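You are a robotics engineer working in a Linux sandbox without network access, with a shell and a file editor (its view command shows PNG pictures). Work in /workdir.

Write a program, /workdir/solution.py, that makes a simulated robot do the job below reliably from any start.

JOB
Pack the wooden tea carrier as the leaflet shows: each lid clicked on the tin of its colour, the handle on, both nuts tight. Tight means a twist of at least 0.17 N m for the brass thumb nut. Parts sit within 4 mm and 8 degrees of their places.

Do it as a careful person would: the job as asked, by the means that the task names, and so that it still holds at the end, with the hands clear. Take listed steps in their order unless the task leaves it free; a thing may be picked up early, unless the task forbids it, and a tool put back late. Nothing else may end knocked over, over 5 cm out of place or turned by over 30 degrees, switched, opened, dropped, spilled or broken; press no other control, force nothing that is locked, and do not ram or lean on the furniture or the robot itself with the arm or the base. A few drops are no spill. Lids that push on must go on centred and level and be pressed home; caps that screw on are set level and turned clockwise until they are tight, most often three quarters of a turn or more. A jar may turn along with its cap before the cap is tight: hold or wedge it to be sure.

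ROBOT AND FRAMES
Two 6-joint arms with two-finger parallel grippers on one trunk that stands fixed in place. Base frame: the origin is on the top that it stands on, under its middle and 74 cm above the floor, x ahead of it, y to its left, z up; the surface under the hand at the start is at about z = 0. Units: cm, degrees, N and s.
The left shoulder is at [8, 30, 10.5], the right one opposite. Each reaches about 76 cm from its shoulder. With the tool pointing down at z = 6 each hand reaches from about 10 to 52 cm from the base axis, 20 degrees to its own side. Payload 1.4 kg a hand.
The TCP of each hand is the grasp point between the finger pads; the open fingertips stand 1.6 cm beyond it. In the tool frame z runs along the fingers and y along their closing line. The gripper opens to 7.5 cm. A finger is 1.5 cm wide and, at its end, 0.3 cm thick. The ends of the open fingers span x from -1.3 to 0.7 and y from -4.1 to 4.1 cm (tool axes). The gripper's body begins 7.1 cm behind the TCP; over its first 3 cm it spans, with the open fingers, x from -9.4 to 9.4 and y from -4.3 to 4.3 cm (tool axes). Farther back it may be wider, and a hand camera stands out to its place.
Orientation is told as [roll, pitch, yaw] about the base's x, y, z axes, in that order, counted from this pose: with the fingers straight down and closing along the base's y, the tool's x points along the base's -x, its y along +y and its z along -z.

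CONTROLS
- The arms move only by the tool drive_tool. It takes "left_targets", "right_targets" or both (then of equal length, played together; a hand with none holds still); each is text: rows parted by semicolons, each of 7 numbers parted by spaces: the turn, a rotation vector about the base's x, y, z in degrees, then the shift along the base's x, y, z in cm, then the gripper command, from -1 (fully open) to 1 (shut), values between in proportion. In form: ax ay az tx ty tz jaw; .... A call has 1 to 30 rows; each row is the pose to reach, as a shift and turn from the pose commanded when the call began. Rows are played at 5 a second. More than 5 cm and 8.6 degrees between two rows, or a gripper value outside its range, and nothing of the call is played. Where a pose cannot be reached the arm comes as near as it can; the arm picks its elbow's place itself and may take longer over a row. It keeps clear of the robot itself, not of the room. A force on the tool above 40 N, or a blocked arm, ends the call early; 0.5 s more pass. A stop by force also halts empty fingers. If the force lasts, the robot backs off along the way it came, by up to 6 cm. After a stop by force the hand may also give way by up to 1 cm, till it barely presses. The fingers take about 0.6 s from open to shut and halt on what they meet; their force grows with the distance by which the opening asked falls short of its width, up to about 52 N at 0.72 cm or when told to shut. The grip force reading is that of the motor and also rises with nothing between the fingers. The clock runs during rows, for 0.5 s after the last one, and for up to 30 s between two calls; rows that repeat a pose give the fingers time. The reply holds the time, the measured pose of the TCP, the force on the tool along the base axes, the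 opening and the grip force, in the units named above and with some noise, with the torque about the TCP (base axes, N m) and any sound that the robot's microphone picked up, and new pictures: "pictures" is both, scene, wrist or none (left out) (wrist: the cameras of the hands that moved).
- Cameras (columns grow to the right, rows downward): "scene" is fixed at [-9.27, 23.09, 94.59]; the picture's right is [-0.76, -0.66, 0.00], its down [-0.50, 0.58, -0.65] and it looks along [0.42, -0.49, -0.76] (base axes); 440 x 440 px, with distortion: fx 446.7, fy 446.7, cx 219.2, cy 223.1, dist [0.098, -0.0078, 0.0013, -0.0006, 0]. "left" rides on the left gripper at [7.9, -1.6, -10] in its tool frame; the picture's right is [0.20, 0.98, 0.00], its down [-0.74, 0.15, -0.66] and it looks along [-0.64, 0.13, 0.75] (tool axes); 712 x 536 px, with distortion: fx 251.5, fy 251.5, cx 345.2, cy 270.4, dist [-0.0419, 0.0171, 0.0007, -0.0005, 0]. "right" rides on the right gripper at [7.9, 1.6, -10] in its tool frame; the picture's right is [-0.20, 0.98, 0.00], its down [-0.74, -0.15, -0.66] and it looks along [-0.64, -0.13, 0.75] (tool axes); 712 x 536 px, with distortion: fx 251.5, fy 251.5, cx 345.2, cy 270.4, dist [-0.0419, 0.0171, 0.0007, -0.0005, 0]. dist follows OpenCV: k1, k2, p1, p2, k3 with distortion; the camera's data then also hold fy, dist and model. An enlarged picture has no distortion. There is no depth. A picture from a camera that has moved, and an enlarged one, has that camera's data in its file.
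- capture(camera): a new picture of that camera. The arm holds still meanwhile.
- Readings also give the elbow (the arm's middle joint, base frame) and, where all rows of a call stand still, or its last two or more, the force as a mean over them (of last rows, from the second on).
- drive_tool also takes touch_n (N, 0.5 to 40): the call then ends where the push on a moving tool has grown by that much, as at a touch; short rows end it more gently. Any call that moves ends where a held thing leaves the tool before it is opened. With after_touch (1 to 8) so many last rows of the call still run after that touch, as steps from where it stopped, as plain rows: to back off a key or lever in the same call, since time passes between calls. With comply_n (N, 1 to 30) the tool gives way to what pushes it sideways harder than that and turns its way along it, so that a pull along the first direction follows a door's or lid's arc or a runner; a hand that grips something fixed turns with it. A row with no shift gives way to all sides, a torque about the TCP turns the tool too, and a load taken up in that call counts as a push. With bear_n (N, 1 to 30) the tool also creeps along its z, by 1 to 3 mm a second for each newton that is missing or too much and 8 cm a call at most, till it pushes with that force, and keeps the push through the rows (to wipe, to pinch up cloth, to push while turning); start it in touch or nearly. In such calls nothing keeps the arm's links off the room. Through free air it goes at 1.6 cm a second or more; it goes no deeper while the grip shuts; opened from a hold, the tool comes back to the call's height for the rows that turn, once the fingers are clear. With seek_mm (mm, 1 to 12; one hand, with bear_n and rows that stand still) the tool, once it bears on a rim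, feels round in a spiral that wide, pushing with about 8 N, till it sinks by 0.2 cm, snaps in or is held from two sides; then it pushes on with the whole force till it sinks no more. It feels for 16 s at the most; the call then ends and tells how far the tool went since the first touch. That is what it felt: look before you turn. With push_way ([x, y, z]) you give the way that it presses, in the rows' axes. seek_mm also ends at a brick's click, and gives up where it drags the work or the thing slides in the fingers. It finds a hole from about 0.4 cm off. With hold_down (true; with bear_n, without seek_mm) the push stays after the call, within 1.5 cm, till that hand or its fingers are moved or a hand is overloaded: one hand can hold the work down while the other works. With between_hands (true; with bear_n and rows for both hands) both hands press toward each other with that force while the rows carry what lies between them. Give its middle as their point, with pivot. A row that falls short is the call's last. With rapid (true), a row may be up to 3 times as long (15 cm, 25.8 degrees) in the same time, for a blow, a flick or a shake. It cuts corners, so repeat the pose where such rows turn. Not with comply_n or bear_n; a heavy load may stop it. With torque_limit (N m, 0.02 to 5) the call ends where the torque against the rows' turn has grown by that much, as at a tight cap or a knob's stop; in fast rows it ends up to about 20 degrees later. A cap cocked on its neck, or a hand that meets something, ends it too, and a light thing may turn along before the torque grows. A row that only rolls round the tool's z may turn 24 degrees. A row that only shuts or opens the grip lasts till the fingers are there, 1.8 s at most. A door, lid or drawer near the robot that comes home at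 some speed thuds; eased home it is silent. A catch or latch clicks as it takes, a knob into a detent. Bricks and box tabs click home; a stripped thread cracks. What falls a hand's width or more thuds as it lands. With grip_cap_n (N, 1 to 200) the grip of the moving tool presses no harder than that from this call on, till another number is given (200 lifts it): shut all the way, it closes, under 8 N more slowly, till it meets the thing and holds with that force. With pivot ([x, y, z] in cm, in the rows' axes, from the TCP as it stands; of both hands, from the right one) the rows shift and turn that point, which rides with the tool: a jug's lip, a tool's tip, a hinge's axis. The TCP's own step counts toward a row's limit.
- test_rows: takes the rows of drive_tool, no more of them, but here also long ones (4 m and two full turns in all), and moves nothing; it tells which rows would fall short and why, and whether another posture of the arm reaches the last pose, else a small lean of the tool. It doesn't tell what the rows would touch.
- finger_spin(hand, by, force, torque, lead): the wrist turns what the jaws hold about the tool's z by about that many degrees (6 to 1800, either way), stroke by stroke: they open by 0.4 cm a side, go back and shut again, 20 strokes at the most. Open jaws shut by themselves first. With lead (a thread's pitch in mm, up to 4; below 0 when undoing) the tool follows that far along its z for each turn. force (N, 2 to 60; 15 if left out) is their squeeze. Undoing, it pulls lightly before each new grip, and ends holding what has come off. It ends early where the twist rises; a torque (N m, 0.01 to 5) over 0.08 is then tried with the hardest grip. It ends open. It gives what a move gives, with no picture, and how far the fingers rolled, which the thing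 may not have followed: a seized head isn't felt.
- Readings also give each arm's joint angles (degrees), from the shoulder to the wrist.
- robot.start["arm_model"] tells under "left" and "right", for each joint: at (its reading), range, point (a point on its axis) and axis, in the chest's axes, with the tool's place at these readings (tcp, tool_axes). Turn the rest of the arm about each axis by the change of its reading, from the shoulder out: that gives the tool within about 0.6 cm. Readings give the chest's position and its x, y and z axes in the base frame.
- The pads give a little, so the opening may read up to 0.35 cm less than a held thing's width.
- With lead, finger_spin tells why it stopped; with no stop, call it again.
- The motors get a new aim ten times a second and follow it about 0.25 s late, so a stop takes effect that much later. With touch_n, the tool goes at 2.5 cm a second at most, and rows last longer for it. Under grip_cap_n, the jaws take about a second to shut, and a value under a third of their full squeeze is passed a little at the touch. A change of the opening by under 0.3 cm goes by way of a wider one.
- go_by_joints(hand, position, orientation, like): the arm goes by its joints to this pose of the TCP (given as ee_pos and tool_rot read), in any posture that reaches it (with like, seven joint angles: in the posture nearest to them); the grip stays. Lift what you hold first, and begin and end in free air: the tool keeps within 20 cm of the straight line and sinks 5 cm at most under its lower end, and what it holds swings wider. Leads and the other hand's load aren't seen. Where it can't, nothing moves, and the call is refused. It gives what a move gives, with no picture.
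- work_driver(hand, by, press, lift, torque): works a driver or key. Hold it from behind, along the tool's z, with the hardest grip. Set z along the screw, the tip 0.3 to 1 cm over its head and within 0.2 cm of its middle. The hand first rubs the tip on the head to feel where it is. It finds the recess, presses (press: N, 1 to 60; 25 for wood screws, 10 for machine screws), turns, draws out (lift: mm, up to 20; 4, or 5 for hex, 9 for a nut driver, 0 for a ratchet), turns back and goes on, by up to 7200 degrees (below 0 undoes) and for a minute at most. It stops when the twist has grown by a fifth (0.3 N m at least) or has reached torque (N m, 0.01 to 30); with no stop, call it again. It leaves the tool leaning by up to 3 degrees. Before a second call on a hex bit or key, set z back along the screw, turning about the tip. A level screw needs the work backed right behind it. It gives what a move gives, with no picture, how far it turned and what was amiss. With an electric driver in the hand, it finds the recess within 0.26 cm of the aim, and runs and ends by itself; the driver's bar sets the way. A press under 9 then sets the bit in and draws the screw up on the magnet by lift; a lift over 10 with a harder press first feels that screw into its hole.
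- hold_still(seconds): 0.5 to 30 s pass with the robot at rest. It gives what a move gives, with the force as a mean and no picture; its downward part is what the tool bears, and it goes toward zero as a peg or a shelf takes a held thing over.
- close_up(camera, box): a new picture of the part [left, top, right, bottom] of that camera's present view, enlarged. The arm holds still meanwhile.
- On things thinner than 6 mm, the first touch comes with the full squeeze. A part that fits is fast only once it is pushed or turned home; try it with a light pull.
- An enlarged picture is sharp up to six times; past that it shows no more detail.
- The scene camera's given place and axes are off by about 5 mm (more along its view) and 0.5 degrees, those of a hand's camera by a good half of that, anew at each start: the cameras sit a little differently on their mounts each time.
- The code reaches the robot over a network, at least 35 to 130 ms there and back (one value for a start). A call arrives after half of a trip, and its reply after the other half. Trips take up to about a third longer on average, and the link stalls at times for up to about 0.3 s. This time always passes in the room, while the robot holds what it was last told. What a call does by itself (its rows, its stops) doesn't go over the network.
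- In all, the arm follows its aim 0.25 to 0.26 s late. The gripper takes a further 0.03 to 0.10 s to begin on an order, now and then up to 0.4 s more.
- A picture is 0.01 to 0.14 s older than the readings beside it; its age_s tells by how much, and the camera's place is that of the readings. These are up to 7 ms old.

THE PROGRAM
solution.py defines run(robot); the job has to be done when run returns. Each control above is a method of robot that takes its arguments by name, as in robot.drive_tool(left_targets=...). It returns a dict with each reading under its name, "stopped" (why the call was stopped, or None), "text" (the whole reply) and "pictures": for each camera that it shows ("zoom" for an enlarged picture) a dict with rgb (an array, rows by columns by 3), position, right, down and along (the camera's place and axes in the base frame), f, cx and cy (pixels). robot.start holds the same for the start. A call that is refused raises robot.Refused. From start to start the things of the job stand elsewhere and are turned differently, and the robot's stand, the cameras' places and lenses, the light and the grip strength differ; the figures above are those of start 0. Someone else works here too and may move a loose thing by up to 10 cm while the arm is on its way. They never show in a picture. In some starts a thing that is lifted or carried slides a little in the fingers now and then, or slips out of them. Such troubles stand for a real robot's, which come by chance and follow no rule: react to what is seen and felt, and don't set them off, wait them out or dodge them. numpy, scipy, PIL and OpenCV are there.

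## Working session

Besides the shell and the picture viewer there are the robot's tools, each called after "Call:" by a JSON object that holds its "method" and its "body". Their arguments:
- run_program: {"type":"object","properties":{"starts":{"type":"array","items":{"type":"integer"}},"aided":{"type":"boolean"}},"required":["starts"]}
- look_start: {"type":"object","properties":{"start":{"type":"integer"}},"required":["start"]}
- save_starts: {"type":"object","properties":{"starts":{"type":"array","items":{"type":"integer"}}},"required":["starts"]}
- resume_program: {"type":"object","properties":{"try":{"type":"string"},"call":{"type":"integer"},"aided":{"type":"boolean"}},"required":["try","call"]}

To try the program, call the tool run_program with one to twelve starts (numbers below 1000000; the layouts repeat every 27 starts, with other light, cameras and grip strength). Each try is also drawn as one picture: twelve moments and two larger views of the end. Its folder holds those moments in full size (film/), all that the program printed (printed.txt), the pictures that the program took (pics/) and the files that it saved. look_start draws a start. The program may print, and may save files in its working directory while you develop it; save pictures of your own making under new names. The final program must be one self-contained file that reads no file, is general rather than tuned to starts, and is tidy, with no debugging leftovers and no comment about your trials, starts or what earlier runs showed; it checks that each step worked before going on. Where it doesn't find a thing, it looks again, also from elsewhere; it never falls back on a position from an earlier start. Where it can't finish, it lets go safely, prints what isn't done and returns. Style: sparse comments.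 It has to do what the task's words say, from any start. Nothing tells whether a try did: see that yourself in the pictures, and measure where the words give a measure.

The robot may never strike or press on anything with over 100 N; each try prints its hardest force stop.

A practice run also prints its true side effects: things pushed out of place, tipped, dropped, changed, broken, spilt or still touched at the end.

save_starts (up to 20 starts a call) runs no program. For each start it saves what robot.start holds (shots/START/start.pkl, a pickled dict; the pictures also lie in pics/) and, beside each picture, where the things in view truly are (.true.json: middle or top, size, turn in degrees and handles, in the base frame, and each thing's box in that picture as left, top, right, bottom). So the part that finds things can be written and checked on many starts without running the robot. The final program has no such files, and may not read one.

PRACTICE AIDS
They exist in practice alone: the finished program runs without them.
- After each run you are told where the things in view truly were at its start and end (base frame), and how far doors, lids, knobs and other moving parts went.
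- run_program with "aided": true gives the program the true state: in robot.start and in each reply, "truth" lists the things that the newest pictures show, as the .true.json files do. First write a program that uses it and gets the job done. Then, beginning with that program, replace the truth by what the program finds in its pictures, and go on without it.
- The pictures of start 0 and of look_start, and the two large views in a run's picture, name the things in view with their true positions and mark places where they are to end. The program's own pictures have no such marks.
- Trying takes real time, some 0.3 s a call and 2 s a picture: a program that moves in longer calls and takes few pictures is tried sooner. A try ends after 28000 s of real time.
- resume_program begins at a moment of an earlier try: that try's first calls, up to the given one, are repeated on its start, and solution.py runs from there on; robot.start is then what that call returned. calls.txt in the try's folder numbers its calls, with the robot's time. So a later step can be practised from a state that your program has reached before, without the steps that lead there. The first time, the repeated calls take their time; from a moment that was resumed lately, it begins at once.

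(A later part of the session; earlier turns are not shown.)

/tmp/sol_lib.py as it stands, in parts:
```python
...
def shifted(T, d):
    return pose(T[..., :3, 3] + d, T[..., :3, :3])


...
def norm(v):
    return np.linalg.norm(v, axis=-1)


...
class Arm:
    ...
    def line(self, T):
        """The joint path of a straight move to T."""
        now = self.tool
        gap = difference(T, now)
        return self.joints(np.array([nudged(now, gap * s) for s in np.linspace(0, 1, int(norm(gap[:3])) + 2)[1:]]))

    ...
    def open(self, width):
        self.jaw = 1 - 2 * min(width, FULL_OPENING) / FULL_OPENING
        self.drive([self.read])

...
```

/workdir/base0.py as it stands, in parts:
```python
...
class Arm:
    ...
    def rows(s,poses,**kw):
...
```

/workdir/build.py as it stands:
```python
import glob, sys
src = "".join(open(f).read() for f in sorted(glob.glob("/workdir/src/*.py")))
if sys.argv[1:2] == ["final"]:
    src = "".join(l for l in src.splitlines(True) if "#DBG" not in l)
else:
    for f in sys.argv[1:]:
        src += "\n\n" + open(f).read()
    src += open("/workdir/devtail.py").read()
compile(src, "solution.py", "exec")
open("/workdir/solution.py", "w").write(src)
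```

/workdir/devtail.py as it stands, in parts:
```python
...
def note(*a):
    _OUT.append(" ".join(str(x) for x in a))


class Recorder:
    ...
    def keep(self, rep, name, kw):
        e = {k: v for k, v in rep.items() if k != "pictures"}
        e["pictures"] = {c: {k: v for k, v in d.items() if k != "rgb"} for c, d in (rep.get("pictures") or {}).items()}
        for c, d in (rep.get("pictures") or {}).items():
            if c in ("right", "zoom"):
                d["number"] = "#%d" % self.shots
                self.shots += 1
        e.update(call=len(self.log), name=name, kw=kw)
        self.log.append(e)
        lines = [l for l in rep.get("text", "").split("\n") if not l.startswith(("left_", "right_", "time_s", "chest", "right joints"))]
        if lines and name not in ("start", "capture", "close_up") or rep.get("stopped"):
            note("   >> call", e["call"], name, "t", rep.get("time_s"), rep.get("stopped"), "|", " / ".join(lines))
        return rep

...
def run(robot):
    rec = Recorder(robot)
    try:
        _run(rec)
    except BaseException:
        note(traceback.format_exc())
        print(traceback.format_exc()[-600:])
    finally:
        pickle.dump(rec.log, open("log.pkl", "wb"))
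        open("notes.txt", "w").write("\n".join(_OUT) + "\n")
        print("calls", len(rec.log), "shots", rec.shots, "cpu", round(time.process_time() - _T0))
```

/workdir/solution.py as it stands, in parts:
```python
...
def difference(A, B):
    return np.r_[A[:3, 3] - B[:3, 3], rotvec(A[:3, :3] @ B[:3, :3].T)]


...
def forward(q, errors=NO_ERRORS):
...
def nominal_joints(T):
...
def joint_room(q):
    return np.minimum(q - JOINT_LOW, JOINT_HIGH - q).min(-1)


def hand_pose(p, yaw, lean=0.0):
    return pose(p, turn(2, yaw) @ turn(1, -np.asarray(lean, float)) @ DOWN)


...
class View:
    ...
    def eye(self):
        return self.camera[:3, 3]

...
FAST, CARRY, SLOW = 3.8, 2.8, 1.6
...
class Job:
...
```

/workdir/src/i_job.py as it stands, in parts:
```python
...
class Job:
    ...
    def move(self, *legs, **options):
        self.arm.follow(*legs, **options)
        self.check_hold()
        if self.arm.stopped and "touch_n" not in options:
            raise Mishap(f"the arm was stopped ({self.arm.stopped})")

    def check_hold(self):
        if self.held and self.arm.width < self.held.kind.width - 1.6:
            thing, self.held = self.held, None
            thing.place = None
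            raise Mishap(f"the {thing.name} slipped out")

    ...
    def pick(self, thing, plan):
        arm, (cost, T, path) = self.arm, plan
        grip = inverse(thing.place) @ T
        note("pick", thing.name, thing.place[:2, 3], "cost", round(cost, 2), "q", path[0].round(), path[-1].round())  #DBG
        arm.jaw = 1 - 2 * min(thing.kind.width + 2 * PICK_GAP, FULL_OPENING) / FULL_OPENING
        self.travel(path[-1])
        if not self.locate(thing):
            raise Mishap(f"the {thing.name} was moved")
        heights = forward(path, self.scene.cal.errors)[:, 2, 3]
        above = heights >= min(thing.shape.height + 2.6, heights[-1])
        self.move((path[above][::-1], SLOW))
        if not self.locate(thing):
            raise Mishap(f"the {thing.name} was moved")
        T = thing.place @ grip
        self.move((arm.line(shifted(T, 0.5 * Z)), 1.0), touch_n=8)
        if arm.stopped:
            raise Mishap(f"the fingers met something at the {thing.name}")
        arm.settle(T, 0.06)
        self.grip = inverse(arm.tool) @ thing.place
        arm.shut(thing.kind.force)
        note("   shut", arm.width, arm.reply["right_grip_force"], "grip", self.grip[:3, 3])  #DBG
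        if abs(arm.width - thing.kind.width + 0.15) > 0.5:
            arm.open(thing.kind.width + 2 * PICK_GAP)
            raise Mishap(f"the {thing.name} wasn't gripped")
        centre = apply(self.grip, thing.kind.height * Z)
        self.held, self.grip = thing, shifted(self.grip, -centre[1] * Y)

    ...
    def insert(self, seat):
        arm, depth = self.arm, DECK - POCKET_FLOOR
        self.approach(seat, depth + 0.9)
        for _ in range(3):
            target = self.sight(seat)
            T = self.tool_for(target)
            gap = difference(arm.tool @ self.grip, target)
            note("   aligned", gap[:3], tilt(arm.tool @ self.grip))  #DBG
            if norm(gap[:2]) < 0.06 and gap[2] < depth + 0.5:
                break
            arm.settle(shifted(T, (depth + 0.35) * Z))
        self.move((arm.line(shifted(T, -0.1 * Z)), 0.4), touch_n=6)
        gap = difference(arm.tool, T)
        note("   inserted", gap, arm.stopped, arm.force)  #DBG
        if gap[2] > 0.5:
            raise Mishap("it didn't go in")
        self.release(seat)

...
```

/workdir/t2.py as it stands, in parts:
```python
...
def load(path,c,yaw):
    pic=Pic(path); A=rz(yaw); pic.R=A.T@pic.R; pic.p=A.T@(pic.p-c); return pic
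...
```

Call:
{"method": "run_program", "body": {"starts": [1], "aided": true}}

```text
start 1: the program ran to its end; ended at 77 s after 37 calls; force stops 0; side effects: none; picture: runs/009_start1/film.png
truly, at the start (base frame, cm): wooden tea carrier middle [23.9, -30.5, 6.5], turned -96.0 degrees; tea glass middle [38.1, -4.3, 3.8], turned -114.0 degrees; tea glass middle [41.4, -22.3, 3.8], turned -61.0 degrees; tea glass middle [48.9, -18.2, 3.8], turned 0.0 degrees; tea glass middle [52.7, -35.4, 3.8], turned 115.0 degrees; tea glass middle [39.3, -32.4, 3.8], turned -13.0 degrees; tea glass middle [48.7, -26.8, 3.8], turned -87.0 degrees; red tin middle [45.4, -67.8, 2.9], turned -84.0 degrees; blue tin middle [5.3, -46.9, 2.9], turned -114.0 degrees; green tin middle [36.7, -69.9, 2.9], turned 96.0 degrees; yellow tin middle [43.5, -54.1, 2.9], turned -85.0 degrees; tea infuser middle [52.2, -55.1, 3.9], turned -21.0 degrees; wooden handle bar middle [33.5, -10.0, 0.7], turned 0.0 degrees; red lid middle [34.5, -52.1, 0.6], turned -78.0 degrees; blue lid middle [58.1, -62.5, 0.6], turned -49.0 degrees; green lid middle [15.0, -67.3, 0.6], turned 128.0 degrees
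truly, at the end (base frame, cm): wooden tea carrier middle [23.9, -30.5, 6.5], turned -96.0 degrees; tea glass middle [38.1, -4.3, 3.8], turned -114.0 degrees; tea glass middle [41.4, -22.3, 3.8], turned -61.0 degrees; tea glass middle [48.9, -18.2, 3.8], turned 0.0 degrees; tea glass middle [52.7, -35.4, 3.8], turned 115.0 degrees; tea glass middle [39.3, -32.4, 3.8], turned -13.0 degrees; tea glass middle [48.7, -26.8, 3.8], turned -87.0 degrees; red tin middle [45.4, -67.8, 2.9], turned -84.0 degrees; blue tin middle [5.3, -46.9, 2.9], turned -114.0 degrees; green tin middle [36.7, -69.9, 2.9], turned 96.0 degrees; yellow tin middle [43.5, -54.1, 2.9], turned -85.0 degrees; tea infuser middle [52.2, -55.1, 3.9], turned -21.0 degrees; wooden handle bar middle [33.5, -10.0, 0.7], turned 0.0 degrees; red lid middle [34.5, -52.1, 0.6], turned -78.0 degrees; blue lid middle [58.1, -62.5, 0.6], turned -49.0 degrees; green lid middle [15.0, -67.3, 0.6], turned 128.0 degrees
 "solution.py", line 1386, in run
    _run(rec)
    ~~~~^^^^^
  File "solution.py", line 1342, in run
    Job(robot).work()
    ~~~~~~~~~~~~~~~^^
  File "solution.py", line 1333, in work
    self.pack(scene.of("infuser")[0], pose((*INFUSER_SEAT, POCKET_FLOOR)))
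    ~~~~~~~~~^^^^^^^^^^^^^^^^^^^^^^^^^^^^^^^^^^^^^^^^^^^^^^^^^^^^^^^^^^^^^
  File "solution.py", line 1327, in pack
    self.pick(thing, plan)
    ~~~~~~~~~^^^^^^^^^^^^^
  File "solution.py", line 1255, in pick
    raise Mishap(f"the fingers met something at the {thing.name}")
<run_path>.Mishap: the fingers met something at the infuser

calls 38 shots 18 cpu 23
```

```bash
cd /workdir; grep -v cand runs/009_start1/notes.txt | cut -c1-200 | sed -n '13,120p'
```

```text
survey [  0.     0.6    0.13   0.49   0.55   0.19  -0.08  -0.08  -0.19  -0.38  -0.26   0.02  -0.05  -1.11  -0.33  -0.03  -0.05  -0.04   0.05  -0.    -0.    -0.23  23.68 -30.51 263.87] [ 67.51 -27.53  
pick infuser [ 52.13 -55.17] cost 2.48 q [-28.  55.  41.  64.  90.   1.] [-28.  47.  29.  80.  90.   1.]
   cross gap 3.0
   locate #16 infuser 0.81 black [ 0.13 -0.05  0.    0.    0.   -0.  ]
   locate #17 infuser 0.69 black [-0.01 -0.12  0.    0.    0.    0.  ]
   >> call 37 drive_tool t 76.8 stopped in row 2 (right hand): the force on the tool changed by as much as was asked; the commanded pose now lies on the row's line, as far along as the tool got | stop
Traceback (most recent call last):
  File "solution.py", line 1386, in run
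    _run(rec)
    ~~~~^^^^^
  File "solution.py", line 1342, in run
    Job(robot).work()
    ~~~~~~~~~~~~~~~^^
  File "solution.py", line 1333, in work
    self.pack(scene.of("infuser")[0], pose((*INFUSER_SEAT, POCKET_FLOOR)))
    ~~~~~~~~~^^^^^^^^^^^^^^^^^^^^^^^^^^^^^^^^^^^^^^^^^^^^^^^^^^^^^^^^^^^^^
  File "solution.py", line 1327, in pack
    self.pick(thing, plan)
    ~~~~~~~~~^^^^^^^^^^^^^
  File "solution.py", line 1255, in pick
    raise Mishap(f"the fingers met something at the {thing.name}")
<run_path>.Mishap: the fingers met something at the infuser
```

```bash
cd /workdir && cat > lg.py <<'E'
import pickle,sys,numpy as np
np.set_printoptions(precision=2,suppress=True,linewidth=200)
L=pickle.load(open(sys.argv[1]+'/log.pkl','rb'))
a=int(sys.argv[2]); b=int(sys.argv[3]) if len(sys.argv)>3 else None
for e in L[a:b]:
    kw=dict(e['kw']); rows=kw.pop('right_targets','').split(';')
    print(e['call'],e['name'],kw,len(rows),'['+rows[-1]+']','t',e.get('time_s'),e.get('right_ee_pos'),e.get('right_tool_rot'),'F',e.get('right_force'),'T',e.get('right_wrist_torque'),'w',e.get('right_grip_width'),e.get('right_grip_force'),(e.get('stopped') or '')[:70])
E
python3 lg.py runs/009_start1 28; python3 -c "
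import pickle
L=pickle.load(open('/workdir/runs/009_start1/log.pkl','rb')); print(L[-1]['text'],L[-1]['kw']); print(L[-2]['text'])"
```

```text
28 capture {'camera': 'right'} 1 [] t None None None F None T None w None None 
29 drive_tool {} 10 [3.395 2.635 -34.359 -5.214 -24.453 -0.870 -1.000] t 53.0 [38.75, -50.21, 26.64] [-8.2, 27.3, 84.9] F [-4.4, 0.0, -3.4] T [0.04, 0.0, 0.03] w 7.49 0.0 
30 capture {'camera': 'right'} 1 [] t None None None F None T None w None None 
31 drive_tool {} 9 [-0.022 -0.042 -35.002 -17.506 -14.883 0.060 -1.000] t 55.8 [21.18, -65.06, 26.87] [-8.4, 27.6, 49.9] F [1.4, -0.7, 1.9] T [0.01, 0.02, -0.02] w 7.49 0.1 
32 capture {'camera': 'right'} 1 [] t None None None F None T None w None None 
33 drive_tool {} 17 [19.138 -53.360 -73.778 28.303 11.562 -10.241 -0.067] t 73.3 [49.32, -53.66, 16.78] [0.3, -24.6, -29.4] F [-2.2, 1.9, -1.9] T [0.0, 0.0, -0.03] w 4.0 0.0 
34 capture {'camera': 'right'} 1 [] t None None None F None T None w None None 
35 drive_tool {} 7 [1.411 3.063 -0.349 2.256 -1.039 -6.287 -0.067] t 75.6 [51.58, -54.53, 10.48] [-0.1, -21.5, -29.7] F [-0.3, 0.2, 0.7] T [0.02, 0.02, 0.05] w 4.0 0.1 
36 capture {'camera': 'right'} 1 [] t None None None F None T None w None None 
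37 drive_tool {'touch_n': 8} 8 [0.680 1.059 0.095 0.895 -0.822 -4.839 -0.067] t 76.8 [51.57, -54.65, 10.18] [0.0, -21.1, -29.9] F [3.5, -0.7, 0.5] T [0.07, 0.0, -0.05] w 4.0 0.1 stopped in row 2 (right hand): the force on the tool changed by as muc
time_s: 76.8
left_ee_pos: [39.91, 29.78, 11.97]
left_tool_rot: [-0.2, -0.4, 0.2]
left_force: [-1.1, 0.2, 0.2]
left_wrist_torque: [-0.03, 0.01, -0.02]
left_grip_width: 7.51
left_grip_force: 0.2
left_joint angles: [0.2, 24.6, 0.0, 75.7, 79.3, 89.8, 0.4]
left_elbow: [18.95, 30.06, 34.42]
right_ee_pos: [51.57, -54.65, 10.18]
right_tool_rot: [0.0, -21.1, -29.9]
right_force: [3.5, -0.7, 0.5]
right_wrist_torque: [0.07, 0.0, -0.05]
right_grip_width: 4.0
right_grip_force: 0.1
right_joint angles: [-28.4, 54.3, 0.0, 30.3, 74.3, 90.5, 1.4]
right_elbow: [26.59, -41.18, 25.98]
right joints allow a turn about the tool's z of: [120.0, -120.0]
chest position: [0.01, 0.0, 10.51]
chest axes: [[1.0, 0.0, 0.0], [0.0, 1.0, 0.0], [0.0, 0.0, 1.0]]
stopped in row 2 (right hand): the force on the tool changed by as much as was asked; the commanded pose now lies on the row's line, as far along as the tool got {'right_targets': '0.050 0.079 0.007 0.070 -0.063 -0.357 -0.067;0.151 0.235 0.021 0.200 -0.183 -1.075 -0.067;0.277 0.431 0.039 0.366 -0.335 -1.971 -0.067;0.403 0.628 0.056 0.531 -0.487 -2.867 -0.067;0.529 0.824 0.074 0.697 -0.640 -3.763 -0.067;0.630 0.981 0.088 0.831 -0.762 -4.479 -0.067;0.680 1.059 0.095 0.895 -0.822 -4.839 -0.067;0.680 1.059 0.095 0.895 -0.822 -4.839 -0.067', 'touch_n': 8}
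taken
```

```bash
cd /workdir && python3 - <<'E'
s=open('src/i_job.py').read()
s=s.replace('''    def check_hold(self):''','''    def creep(self, T, touch, step=1.0):
        """Moves straight to T unless something is in the way. Friction alone may stop the arm, so it tries again."""
        for _ in range(6):
            before = self.arm.read[:3, 3]
            self.move((self.arm.line(T), step), touch_n=touch)
            if not self.arm.stopped:
                return True
            if norm(self.arm.read[:3, 3] - before) < 0.08:
                if touch > 11:
                    break
                touch += 4
        return False

    def check_hold(self):''')
s=s.replace('''        self.move((arm.line(shifted(T, 0.5 * Z)), 1.0), touch_n=8)
        if arm.stopped:
''','''        if not self.creep(shifted(T, 0.3 * Z), 10):
''')
s=s.replace("        self.move((arm.line(shifted(T, -0.1 * Z)), 0.4), touch_n=6)\n","        self.creep(T, 8, 0.4)\n")
open('src/i_job.py','w').write(s)
s=open('devtail.py').read()
s=s.replace('''        if lines and name not in ("start", "capture", "close_up") or rep.get("stopped"):
            note("   >> call", e["call"], name, "t", rep.get("time_s"), rep.get("stopped"), "|", " / ".join(lines))''','''        if lines and name not in ("start", "capture", "close_up") or rep.get("stopped"):
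            note("   >> call", e["call"], name, "t", rep.get("time_s"), rep.get("right_ee_pos"), rep.get("right_force"), "|", " / ".join(lines).replace("the force on the tool changed by as much as was asked; the commanded pose now lies on the row's line, as far along as the tool got", "TOUCH"))''')
s=s.replace("print(traceback.format_exc()[-600:])","print(traceback.format_exc()[-200:])")
open('devtail.py','w').write(s)
E
python3 build.py
```

```text
(no output)
```

Call:
{"method": "run_program", "body": {"starts": [1], "aided": true}}

```text
start 1: the program ran to its end; ended at 108 s after 62 calls; force stops 0; side effects: tc infuser is still touched; picture: runs/010_start1/film.png
truly, at the start (base frame, cm): wooden tea carrier middle [23.9, -30.5, 6.5], turned -96.0 degrees; tea glass middle [38.1, -4.3, 3.8], turned -114.0 degrees; tea glass middle [41.4, -22.3, 3.8], turned -61.0 degrees; tea glass middle [48.9, -18.2, 3.8], turned 0.0 degrees; tea glass middle [52.7, -35.4, 3.8], turned 115.0 degrees; tea glass middle [39.3, -32.4, 3.8], turned -13.0 degrees; tea glass middle [48.7, -26.8, 3.8], turned -87.0 degrees; red tin middle [45.4, -67.8, 2.9], turned -84.0 degrees; blue tin middle [5.3, -46.9, 2.9], turned -114.0 degrees; green tin middle [36.7, -69.9, 2.9], turned 96.0 degrees; yellow tin middle [43.5, -54.1, 2.9], turned -85.0 degrees; tea infuser middle [52.2, -55.1, 3.9], turned -21.0 degrees; wooden handle bar middle [33.5, -10.0, 0.7], turned 0.0 degrees; red lid middle [34.5, -52.1, 0.6], turned -78.0 degrees; blue lid middle [58.1, -62.5, 0.6], turned -49.0 degrees; green lid middle [15.0, -67.3, 0.6], turned 128.0 degrees
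truly, at the end (base frame, cm): wooden tea carrier middle [23.9, -30.5, 6.5], turned -96.0 degrees; tea glass middle [38.1, -4.3, 3.8], turned -114.0 degrees; tea glass middle [41.4, -22.3, 3.8], turned -61.0 degrees; tea glass middle [48.9, -18.2, 3.8], turned 0.0 degrees; tea glass middle [52.7, -35.4, 3.8], turned 115.0 degrees; tea glass middle [39.3, -32.4, 3.8], turned -13.0 degrees; tea glass middle [48.7, -26.8, 3.8], turned -87.0 degrees; red tin middle [45.4, -67.8, 2.9], turned -84.0 degrees; blue tin middle [5.3, -46.9, 2.9], turned -114.0 degrees; yellow tin middle [43.5, -54.1, 2.9], turned -85.0 degrees; tea infuser middle [24.8, -27.2, 6.1], turned 21.0 degrees; wooden handle bar middle [33.5, -10.0, 0.7], turned 0.0 degrees; red lid middle [34.5, -52.1, 0.6], turned -78.0 degrees; blue lid middle [58.1, -62.5, 0.6], turned -49.0 degrees; green lid middle [15.0, -67.3, 0.6], turned 128.0 degrees; yellow lid middle [37.6, -40.6, 0.6], turned 12.0 degrees

  File "solution.py", line 1340, in pack
    self.insert(seat)
    ~~~~~~~~~~~^^^^^^
  File "solution.py", line 1323, in insert
    raise Mishap("it didn't go in")
<run_path>.Mishap: it didn't go in

calls 63 shots 22 cpu 22
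```

```bash
cd /workdir; grep -v cand runs/010_start1/notes.txt | cut -c1-180 | sed -n '14,110p'
```

```text
pick infuser [ 52.11 -55.24] cost 2.48 q [-29.  55.  41.  64.  90.   1.] [-28.  47.  29.  80.  90.   1.]
   cross gap 3.0
   locate #16 infuser 0.75 black [0.18 0.01 0.   0.   0.   0.  ]
   locate #17 infuser 0.7 black [ 0.01 -0.23  0.    0.    0.   -0.  ]
      settle [-0.    0.22  0.56  0.02 -0.09 -0.09]
      settle [ 0.01 -0.03 -0.05  0.07 -0.   -0.09]
   shut 2.39 15.9 grip [1.65 0.02 4.74]
put infuser cost 0.4 q [  9. -29. 140.  48.  92.   7.] [  8. -27. 115.  72.  92.   7.]
   cross gap 3.0
   grip #18 0.69 57 [-0.16 -0.   -0.1   0.24 -1.77  0.  ] [0.04 0.02 0.05 0.23 0.65 0.08]
   carrier #18 0.99 599 [ 0.02  0.04  0.03  0.02  0.07 -0.09] [0.02 0.01 0.02 0.12 0.17 0.09]
   carrier #19 0.99 506 [-0.    0.01  0.05  0.02  0.02 -0.03] [0.01 0.01 0.01 0.07 0.12 0.08]
   grip #19 0.62 51 [-0.01 -0.05 -0.04  0.39 -0.32 -0.  ] [0.05 0.02 0.06 0.24 0.69 0.08]
   aligned [ 0.09 -0.06  3.1 ] 0.8020475410616597
      settle [ 0.04 -0.02  0.97 -0.47 -0.64 -0.  ]
      settle [ 0.05 -0.1  -0.01 -0.14 -0.29 -0.08]
      settle [0.14 0.06 0.04 0.19 0.06 0.15]
      settle [ 0.06  0.04  0.08  0.12 -0.05  0.32]
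      settle [-0.05  0.09 -0.07  0.2   0.06 -0.05]
   carrier #20 0.98 581 [-0.01 -0.05  0.01  0.01  0.04 -0.17] [0.01 0.01 0.01 0.07 0.12 0.07]
   grip #20 0.64 53 [ 0.01  0.01 -0.02  0.03 -0.05 -0.  ] [0.05 0.02 0.06 0.24 0.68 0.08]
   aligned [-0.06 -0.02  2.15] 0.08751171875863907
      settle [-0.06 -0.03  0.02  0.08 -0.03  0.  ]
      settle [ 0.01 -0.06  0.01 -0.07  0.36 -0.03]
      settle [-0.04  0.04 -0.03 -0.2  -0.07  0.31]
      settle [-0.02 -0.03 -0.01 -0.2  -0.07  0.11]
   carrier #21 0.98 572 [-0.01 -0.01  0.01 -0.01  0.02 -0.07] [0.01 0.01 0.01 0.07 0.12 0.07]
   grip #21 0.62 51 [ 0.    0.   -0.01 -0.   -0.05 -0.  ] [0.05 0.02 0.06 0.24 0.67 0.07]
   aligned [-0.02 -0.06  2.13] 0.22914878562034693
      settle [-0.03 -0.04  0.   -0.19 -0.13 -0.  ]
      settle [ 0.05  0.02  0.06 -0.   -0.1  -0.44]
      settle [-0.09 -0.01 -0.07 -0.02 -0.    0.06]
      settle [ 0.03 -0.12  0.01  0.17  0.03 -0.08]
      settle [-0.    0.02 -0.01 -0.11 -0.02  0.33]
   >> call 59 drive_tool t 104.0 [24.53, -27.12, 7.13] [-2.5, -1.2, -2.2] | right hand out of reach, approached as far as the arm can: row 6 (row 6: the arm would meet the robot's 
   >> call 60 drive_tool t 105.2 [24.57, -27.08, 7.07] [0.4, 0.2, -0.6] | stopped in row 3 (right hand): TOUCH
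   >> call 61 drive_tool t 106.4 [24.63, -27.1, 7.03] [-2.1, 1.0, -1.1] | stopped in row 3 (right hand): TOUCH
   >> call 62 drive_tool t 107.8 [25.33, -27.04, 6.64] [1.7, 0.9, 5.1] | right hand out of reach, approached as far as the arm can: row 4 (row 4: the arm would meet the robot's bod
   inserted [ 1.    0.22  0.7   0.58 -2.14  0.06] None [1.7 0.9 5.1]
Traceback (most recent call last):
  File "solution.py", line 1398, in run
    _run(rec)
    ~~~~^^^^^
  File "solution.py", line 1354, in run
    Job(robot).work()
    ~~~~~~~~~~~~~~~^^
  File "solution.py", line 1345, in work
    self.pack(scene.of("infuser")[0], pose((*INFUSER_SEAT, POCKET_FLOOR)))
    ~~~~~~~~~^^^^^^^^^^^^^^^^^^^^^^^^^^^^^^^^^^^^^^^^^^^^^^^^^^^^^^^^^^^^^
  File "solution.py", line 1340, in pack
    self.insert(seat)
    ~~~~~~~~~~~^^^^^^
  File "solution.py", line 1323, in insert
    raise Mishap("it didn't go in")
<run_path>.Mishap: it didn't go in
```

```bash
cd /workdir && grep ">>" runs/010_start1/notes.txt; python3 lg.py runs/010_start1 37 | cut -c1-230; cat > exp1.py <<'E'
def run(robot):
    job = Job(robot); arm = job.arm
    job.move(([arm.q + [0, -3, -14, 0, 0, 0] + (86 - arm.q[3]) / 2 * np.eye(6)[3]], SLOW), ([[0, 0, 90, 86, 90, 0]], FAST))
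    rng = np.random.default_rng(1); out = []
    while len(out) < 700:
        r, az, z = rng.uniform(7, 24), rng.uniform(-100, 75), rng.choice([rng.uniform(1.7, 9), rng.uniform(5, 18)])
        T = hand_pose([6 + r * np.cos(np.radians(az)), -30 + r * np.sin(np.radians(az)), z], az + rng.uniform(-115, 115), rng.choice([0, rng.uniform(0, 30)]))
        q = nominal_joints(T)
        if joint_room(q) < 1: continue
        Q = arm.q + np.linspace(0, 1, 5)[1:, None] * (q - arm.q)
        rows = ";".join(" ".join(f"{x:.3f}" for x in (*s[3:], *s[:3], -0.3)) for s in [difference(t, arm.read) for t in forward(Q)])
        rep = robot.test_rows(right_targets=rows)
        out.append((q, rep["text"]))
    pickle.dump(out, open("self.pkl", "wb"))
E
python3 build.py exp1.py; sed -i 's/not in ("start", "capture", "close_up")/not in ("start", "capture", "close_up", "test_rows")/' devtail.py solution.py
```

```text
   >> call 59 drive_tool t 104.0 [24.53, -27.12, 7.13] [-2.5, -1.2, -2.2] | right hand out of reach, approached as far as the arm can: row 6 (row 6: the arm would meet the robot's body; short by 0.3 cm and 0.0 degrees) / stopped in row 6 (right hand): TOUCH
   >> call 60 drive_tool t 105.2 [24.57, -27.08, 7.07] [0.4, 0.2, -0.6] | stopped in row 3 (right hand): TOUCH
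   >> call 61 drive_tool t 106.4 [24.63, -27.1, 7.03] [-2.1, 1.0, -1.1] | stopped in row 3 (right hand): TOUCH
   >> call 62 drive_tool t 107.8 [25.33, -27.04, 6.64] [1.7, 0.9, 5.1] | right hand out of reach, approached as far as the arm can: row 4 (row 4: the arm would meet the robot's body; short by 0.3 cm and 0.0 degrees)
37 drive_tool {'touch_n': 10} 8 [0.203 1.231 -0.057 0.785 -0.686 -4.953 -0.067] t 75.8 [52.5, -55.23, 5.71] [0.0, -20.3, -29.7] F [-0.3, 0.8, -1.3] T [0.04, 0.01, -0.01] w 4.01 0.0 
38 drive_tool {} 1 [-0.016 0.090 0.086 0.003 -0.219 -0.563 -0.067] t 76.7 [52.51, -55.48, 5.1] [0.0, -20.2, -29.7] F [-7.4, 3.6, -1.2] T [-0.04, -0.05, 0.04] w 4.01 0.1 
39 drive_tool {'grip_cap_n': 20} 1 [0.000 0.000 0.000 0.000 0.000 0.000 1.000] t 78.5 [52.46, -55.47, 4.92] [-0.2, -19.8, -29.6] F [-3.1, 1.6, -0.3] T [-0.01, -0.01, 0.01] w 2.39 15.9 
40 drive_tool {} 30 [0.824 -0.502 31.278 -28.209 28.189 11.911 1.000] t 85.8 [24.13, -27.34, 16.81] [0.9, -20.1, 1.4] F [1.1, 0.1, 1.3] T [-0.04, 0.04, -0.01] w 2.42 16.6 
41 drive_tool {} 1 [0.000 0.000 0.000 0.000 0.000 0.000 1.000] t 86.7 [24.15, -27.35, 16.8] [0.8, -20.0, 1.4] F [-0.3, -0.7, -1.0] T [0.02, 0.01, -0.03] w 2.42 16.3 
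42 capture {'camera': 'right'} 1 [] t None None None F None T None w None None 
43 drive_tool {} 10 [0.039 1.623 7.507 0.138 0.085 -7.736 1.000] t 89.7 [24.35, -27.25, 9.07] [0.8, -18.6, 8.7] F [0.8, 0.6, 0.5] T [-0.03, 0.0, -0.01] w 2.42 16.0 
44 capture {'camera': 'right'} 1 [] t None None None F None T None w None None 
45 drive_tool {} 2 [0.467 0.644 0.004 -0.036 0.022 -0.971 1.000] t 91.1 [24.36, -27.33, 8.09] [1.2, -18.3, 8.5] F [-0.6, 0.5, -0.5] T [0.0, 0.01, 0.02] w 2.42 16.4 
46 drive_tool {} 1 [0.137 0.290 0.078 -0.046 0.102 0.009 1.000] t 92.0 [24.45, -27.17, 8.14] [1.6, -18.0, 8.6] F [-1.9, -0.4, -0.7] T [0.0, -0.02, 0.0] w 2.42 16.4 
47 drive_tool {} 1 [-0.195 -0.063 -0.146 -0.136 -0.058 -0.041 1.000] t 92.8 [24.37, -27.19, 8.18] [1.5, -18.1, 8.8] F [1.9, 0.3, 0.3] T [0.01, -0.01, 0.01] w 2.42 16.1 
48 drive_tool {} 1 [-0.116 0.050 -0.316 -0.056 -0.038 -0.081 1.000] t 93.6 [24.26, -27.14, 8.03] [1.6, -18.0, 8.4] F [0.9, -0.7, 0.4] T [-0.02, 0.02, 0.02] w 2.42 16.4 
49 drive_tool {} 1 [-0.195 -0.062 0.054 0.054 -0.088 0.069 1.000] t 94.4 [24.27, -27.31, 8.1] [1.5, -18.0, 8.2] F [-0.1, 0.9, -1.5] T [-0.01, -0.01, -0.03] w 2.42 16.5 
50 capture {'camera': 'right'} 1 [] t None None None F None T None w None None 
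51 drive_tool {} 1 [-0.082 0.026 -0.000 0.060 0.025 -0.025 1.000] t 95.6 [24.34, -27.34, 8.09] [1.4, -17.6, 8.2] F [-1.7, 0.0, -1.0] T [-0.02, 0.02, -0.03] w 2.42 16.2 
52 drive_tool {} 1 [0.070 -0.357 0.031 -0.010 0.055 -0.015 1.000] t 96.6 [24.29, -27.24, 8.05] [1.2, -18.0, 8.6] F [-2.7, -0.9, -1.9] T [-0.01, -0.01, -0.02] w 2.42 16.0 
53 drive_tool {} 1 [0.200 0.067 -0.308 0.040 -0.045 0.025 1.000] t 97.5 [24.31, -27.31, 8.07] [1.2, -18.0, 8.4] F [-0.2, -0.2, -1.5] T [0.0, -0.03, 0.01] w 2.42 16.4 
54 capture {'camera': 'right'} 1 [] t None None None F None T None w None None 
55 drive_tool {} 1 [0.190 0.128 0.001 0.030 0.044 -0.004 1.000] t 99.3 [24.39, -27.25, 8.13] [1.4, -18.0, 7.9] F [-0.9, -0.1, 0.0] T [0.03, 0.01, 0.0] w 2.42 15.9 
56 drive_tool {} 1 [0.002 0.100 0.439 -0.050 -0.016 -0.064 1.000] t 100.1 [24.25, -27.28, 8.0] [1.4, -17.9, 8.4] F [0.3, 0.1, -1.2] T [0.04, -0.02, 0.02] w 2.42 16.3 
57 drive_tool {} 1 [0.016 0.001 -0.061 0.090 0.014 0.066 1.000] t 101.4 [24.37, -27.39, 8.08] [1.6, -17.9, 8.2] F [-2.8, 1.0, -2.5] T [-0.01, -0.08, -0.05] w 2.42 15.8 
58 drive_tool {} 1 [-0.172 -0.026 0.078 -0.030 0.124 -0.014 1.000] t 102.2 [24.34, -27.25, 8.06] [1.3, -17.9, 8.7] F [1.1, -1.0, 0.4] T [0.04, -0.02, 0.04] w 2.42 16.5 
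59 drive_tool {'touch_n': 8} 8 [0.110 0.016 -0.330 -0.007 -0.010 -2.122 1.000] t 104.0 [24.53, -27.12, 7.13] [1.3, -18.4, 8.4] F [-2.5, -1.2, -2.2] T [0.03, -0.07, 0.02] w 2.42 16.3 stopped in row 6 (right hand): the force on the 
60 drive_tool {'touch_n': 8} 6 [0.038 0.511 -0.029 -0.197 -0.140 -1.192 1.000] t 105.2 [24.57, -27.08, 7.07] [1.3, -18.7, 8.4] F [0.4, 0.2, -0.6] T [-0.01, 0.01, -0.03] w 2.42 16.7 stopped in row 3 (right hand): the force on the t
61 drive_tool {'touch_n': 8} 5 [-0.006 0.807 -0.029 -0.237 -0.180 -1.132 1.000] t 106.4 [24.63, -27.1, 7.03] [1.3, -18.0, 8.3] F [-2.1, 1.0, -1.1] T [-0.06, -0.07, -0.03] w 2.42 16.5 stopped in row 3 (right hand): the force on the
62 drive_tool {'touch_n': 12} 5 [0.096 0.115 0.070 -0.297 -0.160 -1.092 1.000] t 107.8 [25.33, -27.04, 6.64] [1.7, -20.1, 8.3] F [1.7, 0.9, 5.1] T [0.02, 0.12, -0.04] w 2.42 17.0 
```

Call:
{"method": "run_program", "body": {"starts": [1], "aided": true}}

```text
start 1: the program ran to its end; ended at 76 s after 701 calls; force stops 0; side effects: none; picture: runs/011_start1/film.png
truly, at the start (base frame, cm): wooden tea carrier middle [23.9, -30.5, 6.5], turned -96.0 degrees; tea glass middle [38.1, -4.3, 3.8], turned -114.0 degrees; tea glass middle [41.4, -22.3, 3.8], turned -61.0 degrees; tea glass middle [48.9, -18.2, 3.8], turned 0.0 degrees; tea glass middle [52.7, -35.4, 3.8], turned 115.0 degrees; tea glass middle [39.3, -32.4, 3.8], turned -13.0 degrees; tea glass middle [48.7, -26.8, 3.8], turned -87.0 degrees; red tin middle [45.4, -67.8, 2.9], turned -84.0 degrees; blue tin middle [5.3, -46.9, 2.9], turned -114.0 degrees; green tin middle [36.7, -69.9, 2.9], turned 96.0 degrees; yellow tin middle [43.5, -54.1, 2.9], turned -85.0 degrees; tea infuser middle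 [52.2, -55.1, 3.9], turned -21.0 degrees; wooden handle bar middle [33.5, -10.0, 0.7], turned 0.0 degrees; red lid middle [34.5, -52.1, 0.6], turned -78.0 degrees; blue lid middle [58.1, -62.5, 0.6], turned -49.0 degrees; green lid middle [15.0, -67.3, 0.6], turned 128.0 degrees
truly, at the end (base frame, cm): wooden tea carrier middle [23.9, -30.5, 6.5], turned -96.0 degrees; tea glass middle [38.1, -4.3, 3.8], turned -114.0 degrees; tea glass middle [41.4, -22.3, 3.8], turned -61.0 degrees; tea glass middle [48.9, -18.2, 3.8], turned 0.0 degrees; tea glass middle [52.7, -35.4, 3.8], turned 115.0 degrees; tea glass middle [39.3, -32.4, 3.8], turned -13.0 degrees; tea glass middle [48.7, -26.8, 3.8], turned -87.0 degrees; red tin middle [45.4, -67.8, 2.9], turned -84.0 degrees; blue tin middle [5.3, -46.9, 2.9], turned -114.0 degrees; green tin middle [36.7, -69.9, 2.9], turned 96.0 degrees; yellow tin middle [43.5, -54.1, 2.9], turned -85.0 degrees; tea infuser middle [52.2, -55.1, 3.9], turned -21.0 degrees; wooden handle bar middle [33.5, -10.0, 0.7], turned 0.0 degrees; red lid middle [34.5, -52.1, 0.6], turned -78.0 degrees; blue lid middle [58.1, -62.5, 0.6], turned -49.0 degrees; green lid middle [15.0, -67.3, 0.6], turned 128.0 degrees
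calls 702 shots 1 cpu 3
```

```bash
cd /workdir; python3 - <<'E'
import pickle,re,collections,numpy as np
D=pickle.load(open('runs/011_start1/self.pkl','rb'))
C=collections.Counter(re.sub(r'-?[\d.]+','#',t) for q,t in D)
for k,v in C.most_common(12): print(v,k[:400])
print([t for q,t in D if 'meet' in t][:2])
E
```

```text
509 every row is in reach
87 right hand would fall short: row # (row #: the arm would meet the robot's body; short by # cm and # degrees; no clear posture reaches the last pose from here; it does with the tool turned by [#, #, #] degrees about the base axes)
76 right hand would fall short: row # (row #: the arm would meet the robot's body; short by # cm and # degrees; no clear posture reaches the last pose from here)
18 right hand would fall short: row #, # (row #: the arm would meet the robot's body; short by # cm and # degrees; no clear posture reaches the last pose from here)
5 right hand would fall short: row # (row #: joint # at its end (# is at the shoulder); short by # cm and # degrees; another posture of the arm reaches the last pose)
5 right hand would fall short: row #, # (row #: the arm would meet the robot's body; short by # cm and # degrees; no clear posture reaches the last pose from here; it does with the tool turned by [#, #, #] degrees about the base axes)
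["right hand would fall short: row 4 (row 4: the arm would meet the robot's body; short by 1.4 cm and 1.0 degrees; no clear posture reaches the last pose from here; it does with the tool turned by [-9.0, 12.0, -2.0] degrees about the base axes)", "right hand would fall short: row 4 (row 4: the arm would meet the robot's body; short by 4.3 cm and 23.0 degrees; no clear posture reaches the last pose from here)"]
```

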